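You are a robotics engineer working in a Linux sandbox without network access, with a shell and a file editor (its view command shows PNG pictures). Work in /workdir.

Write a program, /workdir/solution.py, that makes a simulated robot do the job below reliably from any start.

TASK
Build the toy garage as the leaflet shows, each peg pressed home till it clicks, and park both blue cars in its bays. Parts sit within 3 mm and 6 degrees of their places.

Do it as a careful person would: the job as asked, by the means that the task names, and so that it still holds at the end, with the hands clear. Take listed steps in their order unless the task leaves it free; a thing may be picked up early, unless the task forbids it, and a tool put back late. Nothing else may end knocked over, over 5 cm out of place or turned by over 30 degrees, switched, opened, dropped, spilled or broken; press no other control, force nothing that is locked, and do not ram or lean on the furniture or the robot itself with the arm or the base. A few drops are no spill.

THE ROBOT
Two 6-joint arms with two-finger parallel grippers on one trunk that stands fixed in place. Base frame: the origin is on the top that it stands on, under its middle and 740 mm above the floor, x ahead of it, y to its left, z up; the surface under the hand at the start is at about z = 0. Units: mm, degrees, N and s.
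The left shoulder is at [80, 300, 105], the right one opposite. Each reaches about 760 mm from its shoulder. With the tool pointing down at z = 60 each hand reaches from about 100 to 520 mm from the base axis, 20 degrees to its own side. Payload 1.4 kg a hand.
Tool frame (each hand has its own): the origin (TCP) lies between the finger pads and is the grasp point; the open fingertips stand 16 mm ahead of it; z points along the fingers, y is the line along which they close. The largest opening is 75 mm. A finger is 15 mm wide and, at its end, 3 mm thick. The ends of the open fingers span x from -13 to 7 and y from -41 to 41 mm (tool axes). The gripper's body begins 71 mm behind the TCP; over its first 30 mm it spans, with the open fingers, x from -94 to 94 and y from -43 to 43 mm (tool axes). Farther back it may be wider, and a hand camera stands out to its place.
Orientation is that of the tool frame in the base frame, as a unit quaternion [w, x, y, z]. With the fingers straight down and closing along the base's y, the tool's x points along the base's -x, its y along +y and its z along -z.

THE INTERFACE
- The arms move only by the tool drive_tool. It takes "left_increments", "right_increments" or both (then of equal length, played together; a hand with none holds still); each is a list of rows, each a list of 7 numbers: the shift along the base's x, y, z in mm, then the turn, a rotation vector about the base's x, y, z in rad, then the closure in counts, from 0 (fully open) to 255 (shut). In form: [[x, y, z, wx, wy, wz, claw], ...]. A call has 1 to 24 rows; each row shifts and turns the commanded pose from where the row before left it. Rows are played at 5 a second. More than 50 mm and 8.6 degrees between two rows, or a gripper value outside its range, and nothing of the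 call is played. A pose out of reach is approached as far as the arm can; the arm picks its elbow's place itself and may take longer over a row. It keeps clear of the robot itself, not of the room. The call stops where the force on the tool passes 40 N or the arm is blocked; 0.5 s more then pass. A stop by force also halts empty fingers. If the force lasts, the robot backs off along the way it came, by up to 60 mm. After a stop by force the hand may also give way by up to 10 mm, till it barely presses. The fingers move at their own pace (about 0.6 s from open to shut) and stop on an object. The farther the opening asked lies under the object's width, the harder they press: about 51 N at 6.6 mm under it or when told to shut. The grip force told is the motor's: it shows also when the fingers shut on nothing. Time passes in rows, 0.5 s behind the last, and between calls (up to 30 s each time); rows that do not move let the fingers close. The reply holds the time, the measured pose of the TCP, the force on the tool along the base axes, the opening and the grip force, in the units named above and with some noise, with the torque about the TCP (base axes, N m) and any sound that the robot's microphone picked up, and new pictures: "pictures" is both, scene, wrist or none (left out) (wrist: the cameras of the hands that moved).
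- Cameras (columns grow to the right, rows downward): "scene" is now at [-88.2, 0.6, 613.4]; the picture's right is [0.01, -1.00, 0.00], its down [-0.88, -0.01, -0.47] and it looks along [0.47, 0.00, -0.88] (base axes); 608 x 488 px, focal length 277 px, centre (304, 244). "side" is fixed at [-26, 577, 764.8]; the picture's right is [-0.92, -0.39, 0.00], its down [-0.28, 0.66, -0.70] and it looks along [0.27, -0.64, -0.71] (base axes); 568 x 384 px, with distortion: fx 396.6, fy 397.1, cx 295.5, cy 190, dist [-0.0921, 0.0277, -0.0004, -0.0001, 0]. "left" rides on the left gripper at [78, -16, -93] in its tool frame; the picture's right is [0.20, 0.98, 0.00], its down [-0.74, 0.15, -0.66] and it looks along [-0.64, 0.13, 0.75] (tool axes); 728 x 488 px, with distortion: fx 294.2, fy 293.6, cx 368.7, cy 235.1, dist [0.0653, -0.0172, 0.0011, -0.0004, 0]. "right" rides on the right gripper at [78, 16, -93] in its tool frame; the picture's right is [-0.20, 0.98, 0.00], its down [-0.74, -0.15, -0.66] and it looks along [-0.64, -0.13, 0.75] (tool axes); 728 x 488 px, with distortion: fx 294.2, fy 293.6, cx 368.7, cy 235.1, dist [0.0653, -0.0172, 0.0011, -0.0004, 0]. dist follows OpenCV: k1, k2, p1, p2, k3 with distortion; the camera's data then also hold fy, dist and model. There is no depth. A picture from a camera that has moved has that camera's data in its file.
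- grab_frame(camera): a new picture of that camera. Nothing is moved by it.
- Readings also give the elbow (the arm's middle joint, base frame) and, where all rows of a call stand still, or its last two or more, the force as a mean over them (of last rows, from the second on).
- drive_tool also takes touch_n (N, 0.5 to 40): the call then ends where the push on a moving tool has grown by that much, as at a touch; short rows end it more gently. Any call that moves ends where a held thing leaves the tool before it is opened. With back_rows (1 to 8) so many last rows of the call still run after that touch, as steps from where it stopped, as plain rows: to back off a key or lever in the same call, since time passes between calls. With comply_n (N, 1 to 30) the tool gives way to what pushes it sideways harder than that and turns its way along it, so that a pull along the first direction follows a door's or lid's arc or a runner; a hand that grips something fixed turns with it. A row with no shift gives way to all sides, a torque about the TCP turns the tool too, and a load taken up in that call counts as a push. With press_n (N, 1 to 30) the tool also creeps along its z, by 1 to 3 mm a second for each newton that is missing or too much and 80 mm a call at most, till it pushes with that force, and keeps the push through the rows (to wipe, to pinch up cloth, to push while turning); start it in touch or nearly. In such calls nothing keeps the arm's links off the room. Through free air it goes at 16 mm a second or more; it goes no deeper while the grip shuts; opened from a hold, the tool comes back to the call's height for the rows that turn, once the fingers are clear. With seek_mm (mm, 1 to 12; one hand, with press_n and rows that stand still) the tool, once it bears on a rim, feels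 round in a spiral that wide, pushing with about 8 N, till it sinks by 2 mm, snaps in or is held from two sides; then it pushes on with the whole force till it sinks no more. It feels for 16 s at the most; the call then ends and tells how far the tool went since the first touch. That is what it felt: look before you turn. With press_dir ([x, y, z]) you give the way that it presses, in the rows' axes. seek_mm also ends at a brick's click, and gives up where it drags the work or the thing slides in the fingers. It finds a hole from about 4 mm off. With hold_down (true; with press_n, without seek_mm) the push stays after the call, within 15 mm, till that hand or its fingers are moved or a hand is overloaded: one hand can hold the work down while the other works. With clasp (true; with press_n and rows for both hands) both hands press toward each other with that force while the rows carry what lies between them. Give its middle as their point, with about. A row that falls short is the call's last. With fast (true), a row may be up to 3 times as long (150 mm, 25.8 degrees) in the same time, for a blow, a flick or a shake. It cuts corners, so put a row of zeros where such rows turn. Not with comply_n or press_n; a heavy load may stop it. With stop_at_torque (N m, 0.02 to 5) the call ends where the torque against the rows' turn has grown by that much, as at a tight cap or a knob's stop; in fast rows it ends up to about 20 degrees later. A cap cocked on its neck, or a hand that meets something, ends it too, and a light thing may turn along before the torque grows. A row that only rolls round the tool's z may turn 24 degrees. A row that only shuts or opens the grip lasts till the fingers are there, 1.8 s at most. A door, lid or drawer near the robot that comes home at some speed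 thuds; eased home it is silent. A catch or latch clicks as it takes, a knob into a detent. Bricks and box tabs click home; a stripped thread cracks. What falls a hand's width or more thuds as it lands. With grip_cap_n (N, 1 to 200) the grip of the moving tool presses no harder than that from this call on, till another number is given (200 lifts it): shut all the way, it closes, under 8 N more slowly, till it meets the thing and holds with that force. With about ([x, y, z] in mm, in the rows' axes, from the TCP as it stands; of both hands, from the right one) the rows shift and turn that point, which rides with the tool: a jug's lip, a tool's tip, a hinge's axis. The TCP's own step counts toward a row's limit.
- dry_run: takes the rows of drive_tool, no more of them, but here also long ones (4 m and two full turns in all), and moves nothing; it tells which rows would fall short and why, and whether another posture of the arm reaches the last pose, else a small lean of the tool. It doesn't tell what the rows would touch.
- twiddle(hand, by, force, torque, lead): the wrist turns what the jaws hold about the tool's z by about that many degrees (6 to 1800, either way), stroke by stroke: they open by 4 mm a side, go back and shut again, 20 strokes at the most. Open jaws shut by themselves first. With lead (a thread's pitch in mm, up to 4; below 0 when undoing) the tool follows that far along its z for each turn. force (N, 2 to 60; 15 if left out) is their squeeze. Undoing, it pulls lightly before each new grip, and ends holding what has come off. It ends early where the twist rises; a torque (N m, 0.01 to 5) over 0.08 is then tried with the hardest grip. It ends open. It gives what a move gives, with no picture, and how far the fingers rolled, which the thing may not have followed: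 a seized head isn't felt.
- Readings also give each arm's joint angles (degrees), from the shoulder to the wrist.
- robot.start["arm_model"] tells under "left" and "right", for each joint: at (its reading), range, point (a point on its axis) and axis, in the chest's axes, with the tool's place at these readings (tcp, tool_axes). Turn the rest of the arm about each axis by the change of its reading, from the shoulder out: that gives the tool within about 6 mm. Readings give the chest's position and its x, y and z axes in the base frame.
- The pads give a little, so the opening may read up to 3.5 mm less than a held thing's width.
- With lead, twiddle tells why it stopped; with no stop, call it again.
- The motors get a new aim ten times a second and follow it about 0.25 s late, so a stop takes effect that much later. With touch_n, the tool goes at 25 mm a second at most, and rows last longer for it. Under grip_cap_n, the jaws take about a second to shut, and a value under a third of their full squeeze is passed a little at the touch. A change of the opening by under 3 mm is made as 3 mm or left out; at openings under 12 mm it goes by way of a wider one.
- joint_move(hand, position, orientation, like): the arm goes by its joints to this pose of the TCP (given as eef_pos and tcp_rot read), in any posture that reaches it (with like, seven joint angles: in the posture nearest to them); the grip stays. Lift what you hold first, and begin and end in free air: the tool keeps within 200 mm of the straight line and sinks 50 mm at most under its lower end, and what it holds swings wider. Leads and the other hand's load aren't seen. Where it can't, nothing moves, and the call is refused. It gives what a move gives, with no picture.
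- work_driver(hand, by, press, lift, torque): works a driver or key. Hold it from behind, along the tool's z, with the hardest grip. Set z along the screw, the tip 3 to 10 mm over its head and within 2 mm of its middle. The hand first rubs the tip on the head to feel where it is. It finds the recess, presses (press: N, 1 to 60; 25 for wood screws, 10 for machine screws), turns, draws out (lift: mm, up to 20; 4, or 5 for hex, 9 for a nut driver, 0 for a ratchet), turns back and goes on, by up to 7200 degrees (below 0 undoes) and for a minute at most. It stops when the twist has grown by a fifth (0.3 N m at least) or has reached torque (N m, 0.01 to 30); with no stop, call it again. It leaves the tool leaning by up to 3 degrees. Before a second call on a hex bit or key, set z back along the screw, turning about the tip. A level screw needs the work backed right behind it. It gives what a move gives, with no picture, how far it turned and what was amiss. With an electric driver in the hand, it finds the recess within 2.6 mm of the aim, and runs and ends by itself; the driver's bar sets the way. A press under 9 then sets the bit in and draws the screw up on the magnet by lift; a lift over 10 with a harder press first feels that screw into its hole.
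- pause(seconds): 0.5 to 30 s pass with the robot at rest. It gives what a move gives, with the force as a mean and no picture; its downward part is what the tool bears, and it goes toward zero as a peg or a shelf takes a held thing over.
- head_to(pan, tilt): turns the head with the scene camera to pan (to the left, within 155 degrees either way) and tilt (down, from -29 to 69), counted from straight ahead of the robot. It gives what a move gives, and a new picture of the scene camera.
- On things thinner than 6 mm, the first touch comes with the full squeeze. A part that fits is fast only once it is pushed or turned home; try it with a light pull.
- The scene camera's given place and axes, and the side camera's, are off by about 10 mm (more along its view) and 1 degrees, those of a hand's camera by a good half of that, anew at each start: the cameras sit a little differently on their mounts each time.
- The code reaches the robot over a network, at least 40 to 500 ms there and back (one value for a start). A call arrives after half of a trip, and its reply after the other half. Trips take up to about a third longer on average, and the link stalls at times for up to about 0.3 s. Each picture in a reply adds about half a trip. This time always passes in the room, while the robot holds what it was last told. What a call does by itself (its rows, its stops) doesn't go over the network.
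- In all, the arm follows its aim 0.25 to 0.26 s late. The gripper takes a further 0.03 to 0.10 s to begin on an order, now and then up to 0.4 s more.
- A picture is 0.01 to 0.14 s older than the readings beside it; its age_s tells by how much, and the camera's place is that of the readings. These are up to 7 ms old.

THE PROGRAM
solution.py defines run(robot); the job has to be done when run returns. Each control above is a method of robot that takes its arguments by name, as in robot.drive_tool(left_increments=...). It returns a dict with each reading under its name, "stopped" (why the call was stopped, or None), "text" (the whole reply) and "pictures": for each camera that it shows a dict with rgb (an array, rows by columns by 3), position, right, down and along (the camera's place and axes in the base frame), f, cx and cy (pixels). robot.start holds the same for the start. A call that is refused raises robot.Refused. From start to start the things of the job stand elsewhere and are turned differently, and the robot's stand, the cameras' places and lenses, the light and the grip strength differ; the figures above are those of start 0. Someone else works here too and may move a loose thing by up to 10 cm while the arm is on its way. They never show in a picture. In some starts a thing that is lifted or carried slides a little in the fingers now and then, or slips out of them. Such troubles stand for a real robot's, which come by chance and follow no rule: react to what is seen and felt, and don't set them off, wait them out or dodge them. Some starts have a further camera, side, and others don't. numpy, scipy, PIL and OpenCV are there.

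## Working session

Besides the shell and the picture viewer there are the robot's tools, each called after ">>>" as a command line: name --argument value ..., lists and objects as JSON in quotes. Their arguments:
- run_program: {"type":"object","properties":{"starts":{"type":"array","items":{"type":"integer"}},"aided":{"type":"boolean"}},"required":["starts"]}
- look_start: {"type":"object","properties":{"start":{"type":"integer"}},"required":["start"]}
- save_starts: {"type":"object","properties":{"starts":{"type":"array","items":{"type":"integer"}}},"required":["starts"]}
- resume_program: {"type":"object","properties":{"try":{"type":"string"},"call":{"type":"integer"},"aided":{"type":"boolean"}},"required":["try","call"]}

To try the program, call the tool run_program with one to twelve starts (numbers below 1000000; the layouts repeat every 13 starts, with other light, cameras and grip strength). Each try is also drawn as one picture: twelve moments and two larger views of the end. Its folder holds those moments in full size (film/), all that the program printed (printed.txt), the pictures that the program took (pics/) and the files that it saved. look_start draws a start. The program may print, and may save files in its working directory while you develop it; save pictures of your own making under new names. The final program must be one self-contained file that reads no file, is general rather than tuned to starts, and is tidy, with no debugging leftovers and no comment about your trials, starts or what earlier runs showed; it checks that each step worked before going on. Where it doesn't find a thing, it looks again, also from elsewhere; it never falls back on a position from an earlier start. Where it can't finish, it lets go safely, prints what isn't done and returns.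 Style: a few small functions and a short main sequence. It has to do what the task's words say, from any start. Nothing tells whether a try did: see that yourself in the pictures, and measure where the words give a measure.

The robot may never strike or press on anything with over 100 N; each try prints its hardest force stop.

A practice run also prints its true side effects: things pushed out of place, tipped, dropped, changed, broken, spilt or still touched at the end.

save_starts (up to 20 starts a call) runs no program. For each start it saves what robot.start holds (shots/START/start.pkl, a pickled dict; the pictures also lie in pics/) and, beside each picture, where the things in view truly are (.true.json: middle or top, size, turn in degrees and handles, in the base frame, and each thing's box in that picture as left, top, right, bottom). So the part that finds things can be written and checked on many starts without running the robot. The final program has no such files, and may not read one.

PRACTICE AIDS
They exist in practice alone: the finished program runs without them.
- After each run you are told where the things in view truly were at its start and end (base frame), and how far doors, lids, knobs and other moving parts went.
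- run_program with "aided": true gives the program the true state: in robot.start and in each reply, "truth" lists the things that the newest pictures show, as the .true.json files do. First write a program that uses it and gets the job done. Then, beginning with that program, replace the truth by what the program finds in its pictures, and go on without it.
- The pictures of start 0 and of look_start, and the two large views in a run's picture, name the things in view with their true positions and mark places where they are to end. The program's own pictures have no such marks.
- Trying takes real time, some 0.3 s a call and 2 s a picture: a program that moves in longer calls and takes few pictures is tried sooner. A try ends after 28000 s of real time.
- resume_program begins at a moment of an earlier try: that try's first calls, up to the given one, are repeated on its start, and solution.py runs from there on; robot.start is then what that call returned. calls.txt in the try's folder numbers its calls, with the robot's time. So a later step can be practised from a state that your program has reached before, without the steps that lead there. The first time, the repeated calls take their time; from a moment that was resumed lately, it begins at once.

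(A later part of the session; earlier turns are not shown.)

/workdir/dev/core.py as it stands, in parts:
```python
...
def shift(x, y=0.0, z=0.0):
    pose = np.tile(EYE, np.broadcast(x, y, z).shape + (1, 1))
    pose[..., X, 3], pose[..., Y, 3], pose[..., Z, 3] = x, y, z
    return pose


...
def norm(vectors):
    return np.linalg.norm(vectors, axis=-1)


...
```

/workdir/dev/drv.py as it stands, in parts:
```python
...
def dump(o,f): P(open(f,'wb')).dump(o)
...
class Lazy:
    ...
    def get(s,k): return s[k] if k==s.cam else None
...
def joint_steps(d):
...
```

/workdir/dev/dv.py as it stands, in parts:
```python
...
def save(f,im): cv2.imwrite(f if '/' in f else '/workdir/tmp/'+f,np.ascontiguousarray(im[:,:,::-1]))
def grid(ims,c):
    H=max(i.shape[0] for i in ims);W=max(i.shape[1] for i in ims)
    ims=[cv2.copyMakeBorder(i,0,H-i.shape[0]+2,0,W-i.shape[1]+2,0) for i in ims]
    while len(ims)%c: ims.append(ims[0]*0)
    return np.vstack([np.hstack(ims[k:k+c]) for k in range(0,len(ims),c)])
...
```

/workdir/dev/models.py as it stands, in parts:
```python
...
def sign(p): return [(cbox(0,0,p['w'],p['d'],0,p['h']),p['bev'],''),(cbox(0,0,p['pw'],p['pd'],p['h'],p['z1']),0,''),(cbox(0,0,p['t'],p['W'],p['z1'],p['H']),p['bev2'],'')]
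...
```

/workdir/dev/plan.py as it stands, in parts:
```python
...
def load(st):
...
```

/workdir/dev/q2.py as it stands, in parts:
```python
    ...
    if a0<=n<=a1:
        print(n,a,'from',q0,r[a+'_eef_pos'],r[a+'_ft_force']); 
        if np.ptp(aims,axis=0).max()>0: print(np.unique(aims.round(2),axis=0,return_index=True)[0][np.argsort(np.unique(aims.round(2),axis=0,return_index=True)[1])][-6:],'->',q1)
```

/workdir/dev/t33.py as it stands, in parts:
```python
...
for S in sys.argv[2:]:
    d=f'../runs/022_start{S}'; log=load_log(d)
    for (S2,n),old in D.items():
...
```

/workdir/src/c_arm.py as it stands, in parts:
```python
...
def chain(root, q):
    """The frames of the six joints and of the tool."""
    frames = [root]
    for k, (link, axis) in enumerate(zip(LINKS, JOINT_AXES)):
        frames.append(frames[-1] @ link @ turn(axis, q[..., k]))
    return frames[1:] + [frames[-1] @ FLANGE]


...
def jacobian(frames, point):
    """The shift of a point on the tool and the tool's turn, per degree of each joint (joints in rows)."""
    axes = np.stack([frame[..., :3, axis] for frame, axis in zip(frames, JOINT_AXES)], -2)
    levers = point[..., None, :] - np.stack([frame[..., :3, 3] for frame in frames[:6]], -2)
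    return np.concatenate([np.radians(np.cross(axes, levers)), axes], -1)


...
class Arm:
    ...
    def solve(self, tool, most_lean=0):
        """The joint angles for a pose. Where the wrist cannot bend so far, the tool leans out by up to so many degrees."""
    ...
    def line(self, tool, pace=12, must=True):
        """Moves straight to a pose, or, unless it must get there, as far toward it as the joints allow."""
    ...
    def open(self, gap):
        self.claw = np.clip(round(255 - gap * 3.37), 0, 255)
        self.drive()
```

```bash
cd /workdir/dev; cat > t35.py <<'E'
from drv import *
rows=[]
for S in (1,2,6,8,10,11,13):
    for n,a,aims,q0,q1,r in joint_steps(f'../runs/022_start{S}'):
        if norm(r[a+'_ft_force'])>4 or r['stopped']: continue
        d=np.diff(aims,axis=0); mv=np.flatnonzero(abs(d).max(1)>1e-4)
        if not len(mv) or len(d)-1-mv[-1]<2: continue
        F=chain(EYE,q1); pts=[(F[1]@shift(0,0,132))[:3,3],(F[2]@shift(120,0,50))[:3,3],(F[3]@shift(50,0,30))[:3,3],(F[6]@shift(-44,0,-120))[:3,3]]; m=[1.2,1.0,.7,1.0]; first=[1,2,3,6]
        tau=np.array([sum(mk*9.81e-3*np.cross(p-F[j][:3,3],[0,0,-1])@F[j][:3,JOINT_AXES[j]] for p,mk,f in zip(pts,m,first) if f>=j) for j in range(6)])
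        rows.append((S,a,n,len(mv),aims[-1]-q1,q1-q0,d[mv[-1]],d[mv[max(0,len(mv)-3):]].sum(0),tau,aims[-1]-q0,q1))
pickle.dump(rows,open('../tmp/t35.pkl','wb'))
import matplotlib; matplotlib.use('Agg'); import matplotlib.pyplot as plt
fig,ax=plt.subplots(4,4,figsize=(19,11))
for c,(S,a) in enumerate(((8,'left'),(11,'right'),(13,'right'),(2,'left'))):
    R=[r for r in rows if r[0]==S and r[1]==a]
    for k,j in enumerate((1,2,3,4)):
        for r in R:
            small=r[3]<=2 and abs(r[5]).max()<4
            if abs(r[5][j])>0.3 and (small or r[6][j]*r[5][j]>0): ax[k,c].plot(r[8][j],r[4][j],('r' if r[5][j]>0 else 'b')+('x' if small else '.'))
        ax[k,c].set_title(f'{S} {a} J{j+1}'); ax[k,c].grid(); ax[k,c].set_ylim(-2.2,2.2)
plt.tight_layout(); plt.savefig('../tmp/m.png',dpi=90)
E
python t35.py
```

```text
Traceback (most recent call last):
  File "/workdir/dev/t35.py", line 12, in <module>
    import matplotlib; matplotlib.use('Agg'); import matplotlib.pyplot as plt
    ^^^^^^^^^^^^^^^^^
ModuleNotFoundError: No module named 'matplotlib'
```

View /workdir/tmp/m.png

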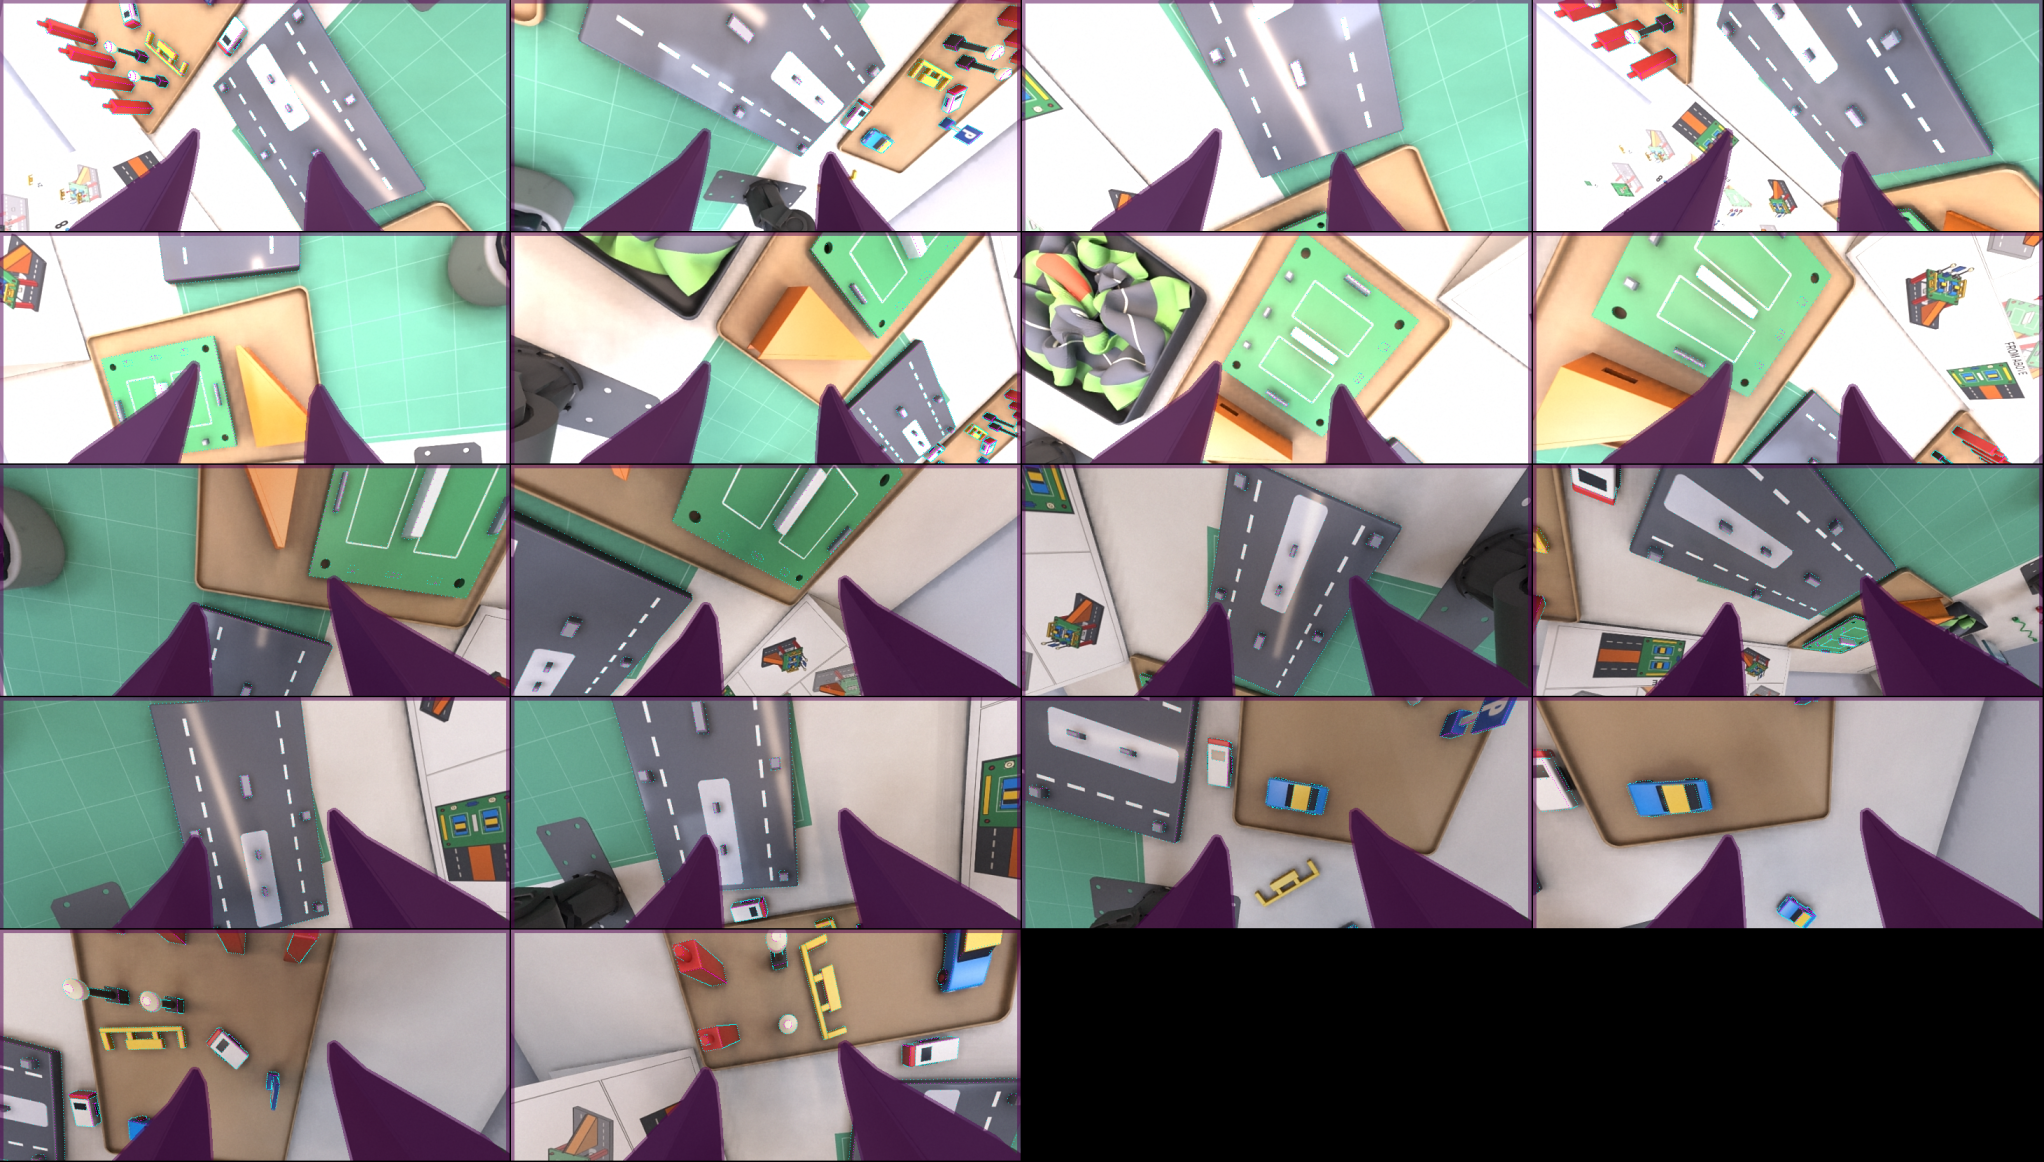

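```bash
cd /workdir/dev; rm ../tmp/m.png; cat > plot.py <<'E'
import numpy as np, cv2
def panel(pts,title,xr,yr,W=400,H=240,gx=1,gy=1):
    "pts: (x,y,colour,marker)"
    im=np.full((H,W,3),255,np.uint8); P=lambda x,y:(int((x-xr[0])/(xr[1]-xr[0])*W),int(H-(y-yr[0])/(yr[1]-yr[0])*H))
    for x in np.arange(np.ceil(xr[0]/gx),xr[1]/gx)*gx: cv2.line(im,P(x,yr[0]),P(x,yr[1]),(120,)*3 if x==0 else (220,)*3)
    for y in np.arange(np.ceil(yr[0]/gy),yr[1]/gy)*gy: cv2.line(im,P(xr[0],y),P(xr[1],y),(120,)*3 if y==0 else (220,)*3)
    for x,y,c,m in pts: cv2.drawMarker(im,P(x,y),c,cv2.MARKER_TILTED_CROSS,6) if m=='x' else cv2.circle(im,P(x,y),2,c,-1)
    cv2.putText(im,title,(4,14),0,.45,(0,0,0)); return im
E
python - <<'E'
s=open('t35.py').read().split('import matplotlib')[0]+'''
from plot import panel
ims=[]
for j in (1,2,3):
    for S,a in ((8,'left'),(11,'right'),(13,'right'),(2,'left')):
        R=[r for r in rows if r[0]==S and r[1]==a]; pts=[]
        for r in R:
            small=r[3]<=2 and abs(r[5]).max()<4
            if abs(r[5][j])>0.3 and (small or r[6][j]*r[5][j]>0): pts.append((r[8][j],r[4][j],(255,0,0) if r[5][j]>0 else (0,0,255),'x' if small else '.'))
        ims.append(panel(pts,f'{S} {a} J{j+1}',{1:(-3,14),2:(0,8),3:(-1,2.5)}[j],(-2.2,2.2)))
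save('m.png',grid(ims,4))
'''
open('t35.py','w').write(s)
E
python t35.py
```

```text
(no output)
```

View /workdir/tmp/m.png

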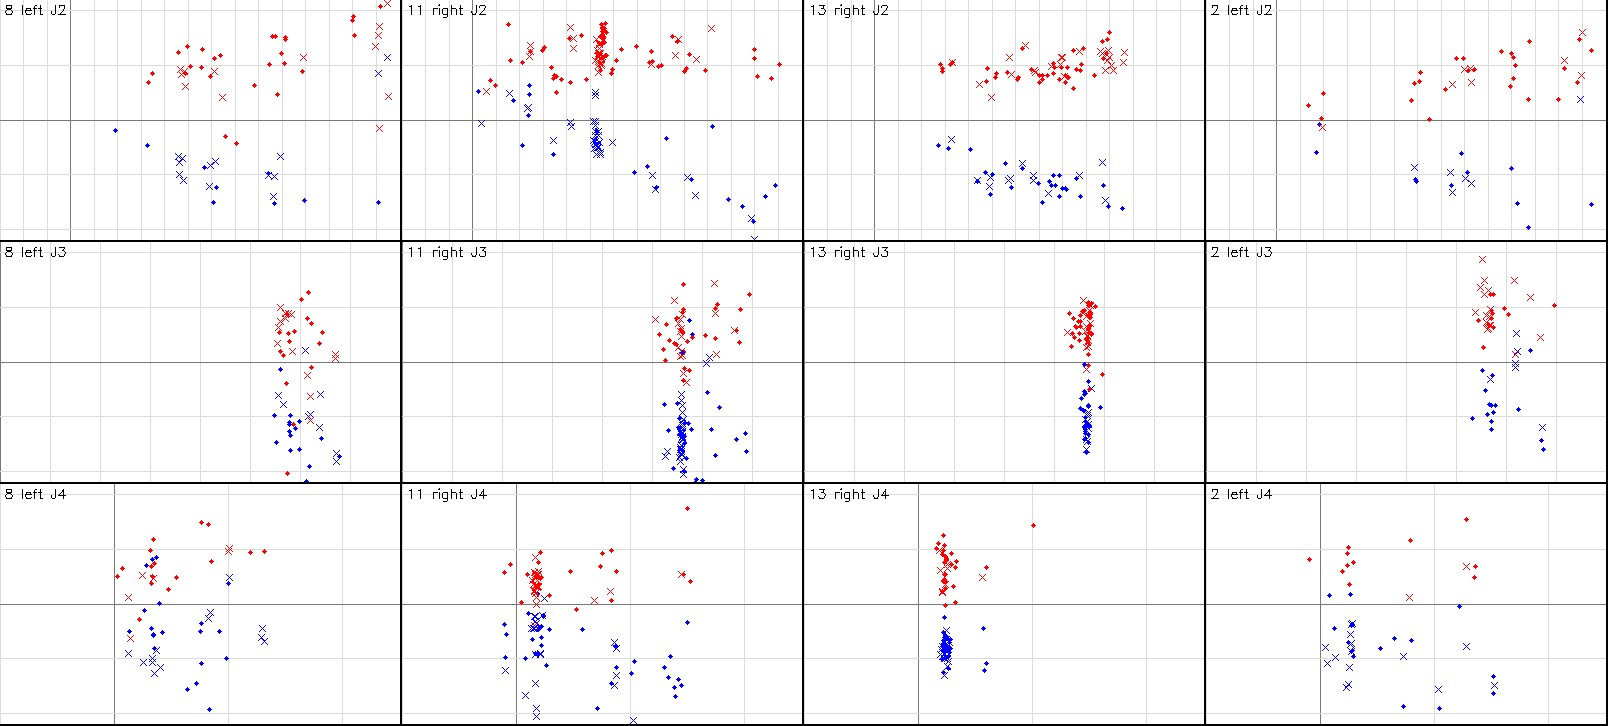

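```bash
cd /workdir/dev; cat > t36.py <<'E'
from drv import *
rows=pickle.load(open('../tmp/t35.pkl','rb'))
log=pickle.load(open('../runs/022_start8/log.pkl','rb')); print([r['text'] for n,k,r in log if n=='dry_run'][3][:600]); print([r['text'] for n,k,r in log if n=='drive_tool'][3][:1500])
for S in (1,2,6,8,10,11,13):
  stops=[(n,k) for n,(name,k,r) in enumerate(pickle.load(open(f'../runs/022_start{S}/log.pkl','rb'))) if r.get('stopped')]
  for a in ('left','right'):
    end=min([n for n,k in stops if a+'_increments' in k]+[1e9])
    R=[r for r in rows if r[0]==S and r[1]==a and r[2]<end]; A=[];b=[];J=[]
    for r in R:
        F=chain(EYE,r[10]); Ji=np.linalg.inv(jacobian(F,F[-1][:3,3]).T)
        small=r[3]<=2 and abs(r[5]).max()<4
        for j in range(6):
            if abs(r[5][j])>0.3 and (small or r[6][j]*r[5][j]>0):
                h=np.sign(r[5][j]); e=np.eye(6)[j]; A.append(np.r_[e*h,(e*h*abs(r[8][j]))[1:4],(e*r[8][j])[1:4],Ji[j]]); b.append(r[4][j]); J.append(j)
    A,b,J=map(np.array,(A,b,J)); out=[]
    for cols in (list(range(6))+[9,10,11],list(range(12)),list(range(18))):
        w=np.ones(len(b))
        for _ in range(5):
            x=np.linalg.solve(A[:,cols].T*w@A[:,cols]+.05*np.eye(len(cols)),A[:,cols].T*w@b); e=b-A[:,cols]@x; w=1/(1+(e/.4)**2)
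        out.append(np.array([np.sqrt(np.mean(np.minimum(e[J==j]**2,1))) for j in (1,2,3)]))
    print(S,a,len(R),*out,'f',x[:6],'f1',x[6:9],'s',x[9:12],'d',x[12:])
E
python t36.py
```

```text
every row is in reach
clock: 11.7
left_eef_pos: [225.3, -14.8, 145.0]
left_tcp_rot: [-0.02, 0.985, 0.099, 0.143]
left_ft_force: [0.0, -0.5, 0.2]
left_mean force: [0.32, 0.17, -0.28]
left_wrist_torque: [0.01, 0.07, 0.0]
left_gripper_width: 75.0
left_grip_force: 0.0
left_joint angles: [76.9, 15.6, 0.0, 86.7, 77.8, 106.7, -91.6]
left_elbow: [81.1, 211.0, 359.0]
right_eef_pos: [307.0, -300.0, 322.2]
right_tcp_rot: [0.498, 0.0, 0.867, 0.0]
right_ft_force: [-0.5, -0.5, 0.8]
right_mean force: [-0.11, 0.15, 0.94]
right_wrist_torque: [0.01, 0.07, 0.04]
right_gripper_width: 75.0
right_grip_force: 0.1
right_joint angles: [0.0, -35.3, 0.0, 99.4, 56.2, 90.1, 0.0]
right_elbow: [-73.0, -300.1, 320.0]
left joints allow a turn about the tool's z of: [20.0, -220.0]
chest position: [-0.1, 0.1, 105.1]
chest axes: [[1.0, 0.0, 0.0], [0.0, 1.0, 0.0], [0.0, 0.0, 1.0]]
head pan, tilt: [16.0, 59.8]
1 left 150 [0.42 0.47 0.47] [0.34 0.46 0.46] [0.32 0.45 0.45] f [0.31 0.16 1.48 0.62 0.78 0.57] f1 [ 0.1 -0.1  0.3] s [ 0.01 -0.08  0.28] d [ 0.58  0.14 -0.71  0.01 -0.    0.04]
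1 right 69 [0.35 0.46 0.36] [0.33 0.46 0.35] [0.33 0.33 0.25] f [ 0.26  0.32 -0.13  0.54  0.66  0.55] f1 [0.06 0.19 0.36] s [ 0.02 -0.06  0.03] d [-0.85 -0.27 -0.47  0.17  0.01 -0.  ]
2 left 123 [0.45 0.48 0.46] [0.33 0.48 0.44] [0.34 0.43 0.43] f [0.27 0.22 0.38 0.64 0.63 0.57] f1 [0.09 0.07 0.23] s [ 0.01  0.01 -0.07] d [-0.13 -0.49  0.87 -0.1  -0.24  0.01]
2 right 41 [0.36 0.43 0.37] [0.32 0.42 0.31] [0.34 0.37 0.24] f [ 0.43  0.42 -0.44  0.3   0.71  0.48] f1 [0.06 0.22 0.58] s [-0.03 -0.02 -0.17] d [ 0.36  1.04 -0.43 -0.    0.22 -0.13]
6 left 124 [0.34 0.42 0.43] [0.23 0.42 0.42] [0.23 0.43 0.42] f [0.35 0.38 0.22 0.42 0.76 0.55] f1 [0.08 0.14 0.33] s [-0.02 -0.06  0.43] d [-0.13 -0.1   0.51 -0.1   0.06 -0.07]
6 right 44 [0.34 0.17 0.49] [0.29 0.17 0.42] [0.25 0.19 0.4 ] f [0.37 0.69 0.23 0.27 0.57 0.49] f1 [0.05 0.12 0.73] s [ 0.03 -0.11  0.07] d [ 0.33  0.17 -0.29  0.04 -0.16 -0.05]
8 left 129 [0.47 0.55 0.52] [0.38 0.55 0.51] [0.37 0.5  0.44] f [0.25 0.41 0.53 0.56 0.68 0.59] f1 [0.09 0.05 0.14] s [-0.03 -0.02 -0.03] d [ 0.91 -1.2  -0.38 -0.02  0.02 -0.  ]
8 right 71 [0.42 0.5  0.36] [0.28 0.49 0.36] [0.29 0.44 0.28] f [ 0.29  0.46 -0.22  0.68  0.64  0.54] f1 [0.08 0.18 0.19] s [-0.04 -0.04  0.06] d [-0.45  0.04  0.11 -0.1  -0.12  0.2 ]
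10 left 87 [0.41 0.38 0.38] [0.32 0.39 0.38] [0.32 0.32 0.33] f [0.32 0.33 0.39 0.65 0.61 0.68] f1 [0.08 0.09 0.27] s [-0.01 -0.03  0.12] d [-0.29  0.43  0.62 -0.17 -0.1  -0.02]
10 right 102 [0.41 0.42 0.42] [0.36 0.42 0.41] [0.32 0.4  0.41] f [0.31 0.23 0.5  0.61 0.6  0.51] f1 [0.11 0.07 0.31] s [-0.01 -0.08  0.18] d [-0.67 -0.25 -1.49 -0.06  0.05 -0.02]
11 left 138 [0.37 0.46 0.47] [0.3  0.46 0.46] [0.28 0.41 0.37] f [0.42 0.27 0.72 0.57 0.65 0.64] f1 [0.09 0.03 0.58] s [-0.02 -0.06  0.08] d [-0.23  0.68 -0.98 -0.1   0.03 -0.07]
11 right 309 [0.47 0.47 0.46] [0.47 0.47 0.43] [0.39 0.44 0.43] f [0.35 0.4  0.33 0.46 0.59 0.64] f1 [0.08 0.11 0.39] s [ 0.02 -0.07 -0.07] d [ 0.6   1.77 -0.61  0.02  0.07  0.2 ]
13 left 66 [0.33 0.46 0.37] [0.28 0.46 0.35] [0.26 0.41 0.33] f [0.28 0.24 0.71 0.72 0.6  0.5 ] f1 [ 0.09  0.03 -0.38] s [ 0.   -0.02 -0.57] d [ 0.75  0.21 -0.28 -0.09  0.02  0.14]
13 right 184 [0.25 0.34 0.27] [0.22 0.34 0.26] [0.21 0.34 0.25] f [ 0.41  0.57 -0.04  0.6   0.72  0.66] f1 [0.07 0.16 0.5 ] s [-0.02 -0.05  0.04] d [ 0.15 -0.11 -0.4  -0.02 -0.02  0.02]
```

```bash
cd /workdir/dev; cat > t37.py <<'E'
from drv import *
from plot import panel
rows=pickle.load(open('../tmp/t35.pkl','rb')); E=[]
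for S in (1,2,6,8,10,11,13):
  stops=[(n,k) for n,(name,k,r) in enumerate(pickle.load(open(f'../runs/022_start{S}/log.pkl','rb'))) if r.get('stopped')]
  for a in ('left','right'):
    end=min([n for n,k in stops if a+'_increments' in k]+[1e9])
    R=[r for r in rows if r[0]==S and r[1]==a and r[2]<end]; A=[];b=[];I=[]
    for r in R:
        F=chain(EYE,r[10]); Ji=np.linalg.inv(jacobian(F,F[-1][:3,3]).T)
        small=r[3]<=2 and abs(r[5]).max()<4
        for j in range(6):
            if abs(r[5][j])>0.3 and (small or r[6][j]*r[5][j]>0):
                h=np.sign(r[5][j]); e=np.eye(6)[j]; A.append(np.r_[e*h,Ji[j]]); b.append(r[4][j]-h*abs(r[8][j])*[0,.085,.1,.35,0,0][j]); I.append((j,h,small,abs(r[6][j]),abs(r[5][j]),abs(r[7][j]),r[3],r[8][1],r[10][j]))
    A,b=map(np.array,(A,b)); w=np.ones(len(b))
    for _ in range(5):
        x=np.linalg.solve(A.T*w@A+.05*np.eye(12),A.T*w@b); e=b-A@x; w=1/(1+(e/.4)**2)
    print(S,a,x); E+=[(*i,ee*i[1]) for i,ee in zip(I,e)]
E=np.array(E); ims=[]
for j in (0,1,2,3,4):
    K=E[E[:,0]==j]; col=lambda r:(255,0,0) if r[1]>0 else (0,0,255)
    ims.append(panel([(r[3],r[-1],col(r),'.') for r in K if not r[2]],f'J{j+1} moves: last step',(0,8),(-2,2),H=190))
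    ims.append(panel([(r[4],r[-1],col(r),'x') for r in K if r[2]],f'J{j+1} settle: travel',(0,4),(-2,2),H=190))
    ims.append(panel([(r[7],r[-1],col(r),'x' if r[2] else '.') for r in K],f'J{j+1} vs reach',(-2,14),(-2,2),H=190))
    ims.append(panel([(r[6],r[-1],col(r),'x' if r[2] else '.') for r in K],f'J{j+1} vs rows',(0,24),(-2,2),H=190,gx=2))
save('m.png',grid(ims,4))
E
python t37.py
```

```text
1 left [ 0.32  0.3   0.29  0.54  0.78  0.59  1.23  0.15  0.37  0.01 -0.06  0.06]
1 right [ 0.27  0.3   0.45  0.51  0.65  0.55 -0.25 -0.17  0.22  0.17 -0.03 -0.04]
2 left [ 0.27  0.27  0.23  0.59  0.64  0.57 -0.18 -0.52  0.54 -0.1  -0.2   0.01]
2 right [ 0.43  0.27  0.19  0.48  0.7   0.48  0.71  1.2   0.24  0.08  0.03 -0.13]
6 left [ 0.35  0.35  0.43  0.35  0.75  0.56  0.03 -0.    2.   -0.1  -0.04 -0.06]
6 right [ 0.37  0.36  0.43  0.77  0.57  0.54  1.59  0.81  0.57  0.04 -0.21  0.02]
8 left [ 0.26  0.4   0.24  0.42  0.7   0.59  0.91 -1.23  0.76 -0.06 -0.12 -0.02]
8 right [ 0.28  0.36  0.27  0.59  0.63  0.55 -0.22  0.13  1.09 -0.01 -0.2   0.18]
10 left [ 0.32  0.28  0.33  0.58  0.6   0.69 -0.15  0.41  1.38 -0.18 -0.17 -0.02]
10 right [ 0.31  0.46  0.3   0.6   0.6   0.52  0.21  0.29  0.36  0.11 -0.14 -0.07]
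11 left [ 0.43  0.32  0.3   0.66  0.64  0.64  0.18  0.34  0.24 -0.2  -0.09 -0.07]
11 right [0.35 0.38 0.41 0.46 0.59 0.62 1.5  1.81 0.01 0.04 0.01 0.17]
13 left [ 0.28  0.25  0.31  0.6   0.6   0.51  1.   -0.06 -0.27 -0.12 -0.    0.16]
13 right [ 0.41  0.42  0.28  0.67  0.71  0.66  0.66  0.05  0.56  0.06 -0.16  0.  ]
```

View /workdir/tmp/m.png

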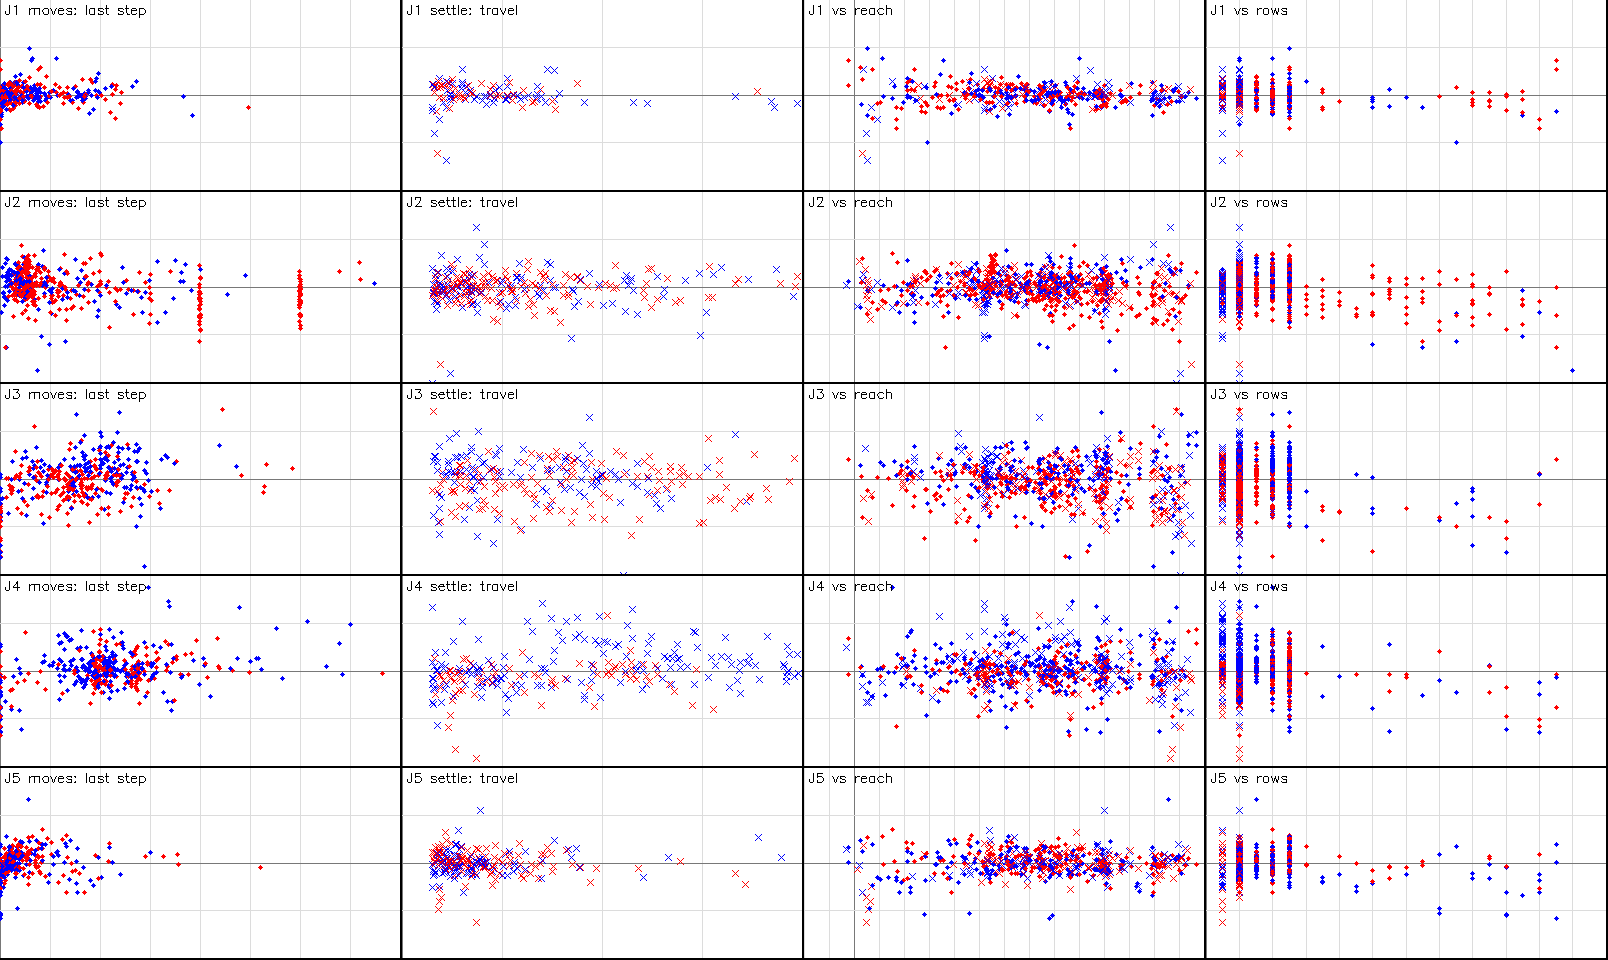

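```bash
cd /workdir/dev; cat > t38.py <<'E'
from drv import *
from plot import panel
E=[]
for S in (1,2,6,8,10,11,13):
    prev={}
    for n,a,aims,q0,q1,r in joint_steps(f'../runs/022_start{S}'):
        d=np.diff(aims,axis=0)
        if len(d)==5 and abs(d[2:]).max()<1e-4 and abs(d[1]).max()>1e-3 and norm(r[a+'_ft_force'])<4 and abs(d[1]).max()<3:
            for j in range(6):
                if abs(d[1,j])>0.02: h=np.sign(d[1,j]); E.append((j,h,abs(d[1,j]),(q1-q0)[j]*h,q1[2],abs(d[0,j])))
                else: E.append((j,0,0,(q1-q0)[j],q1[2],abs(d[0,j])))
E=np.array(E); ims=[]
for j in range(6):
    for far in (0,1):
        K=E[(E[:,0]==j)&((E[:,4]<75)==far)]; M=K[K[:,1]!=0]
        ims.append(panel([(r[2],r[3],(255,0,0) if r[5]>0.6 else (0,0,255),'.') for r in K],f'J{j+1} far={far} red=reversal',(-.1,2),(-1,3),H=250))
        print(j,far,len(M),'err mean %.2f rms %.2f'%((M[:,3]-M[:,2]).mean(),np.sqrt(((M[:,3]-M[:,2])**2).mean())),'idle rms %.2f'%np.sqrt((K[K[:,1]==0,3]**2).mean()))
save('m.png',grid(ims,4))
E
python t38.py
```

```text
0 0 36 err mean 0.00 rms 0.17 idle rms 0.10
0 1 8 err mean 0.09 rms 0.17 idle rms 0.09
1 0 213 err mean 0.08 rms 0.30 idle rms 0.07
1 1 44 err mean -0.12 rms 0.42 idle rms 0.15
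2 0 95 err mean -0.02 rms 0.28 idle rms 0.10
2 1 59 err mean 0.28 rms 0.65 idle rms 0.30
3 0 89 err mean 0.10 rms 0.59 idle rms 0.13
3 1 44 err mean 0.12 rms 0.45 idle rms 0.20
4 0 171 err mean 0.05 rms 0.24 idle rms 0.07
4 1 46 err mean 0.03 rms 0.25 idle rms 0.07
5 0 247 err mean 0.03 rms 0.22 idle rms 0.08
5 1 58 err mean 0.04 rms 0.20 idle rms 0.07
```

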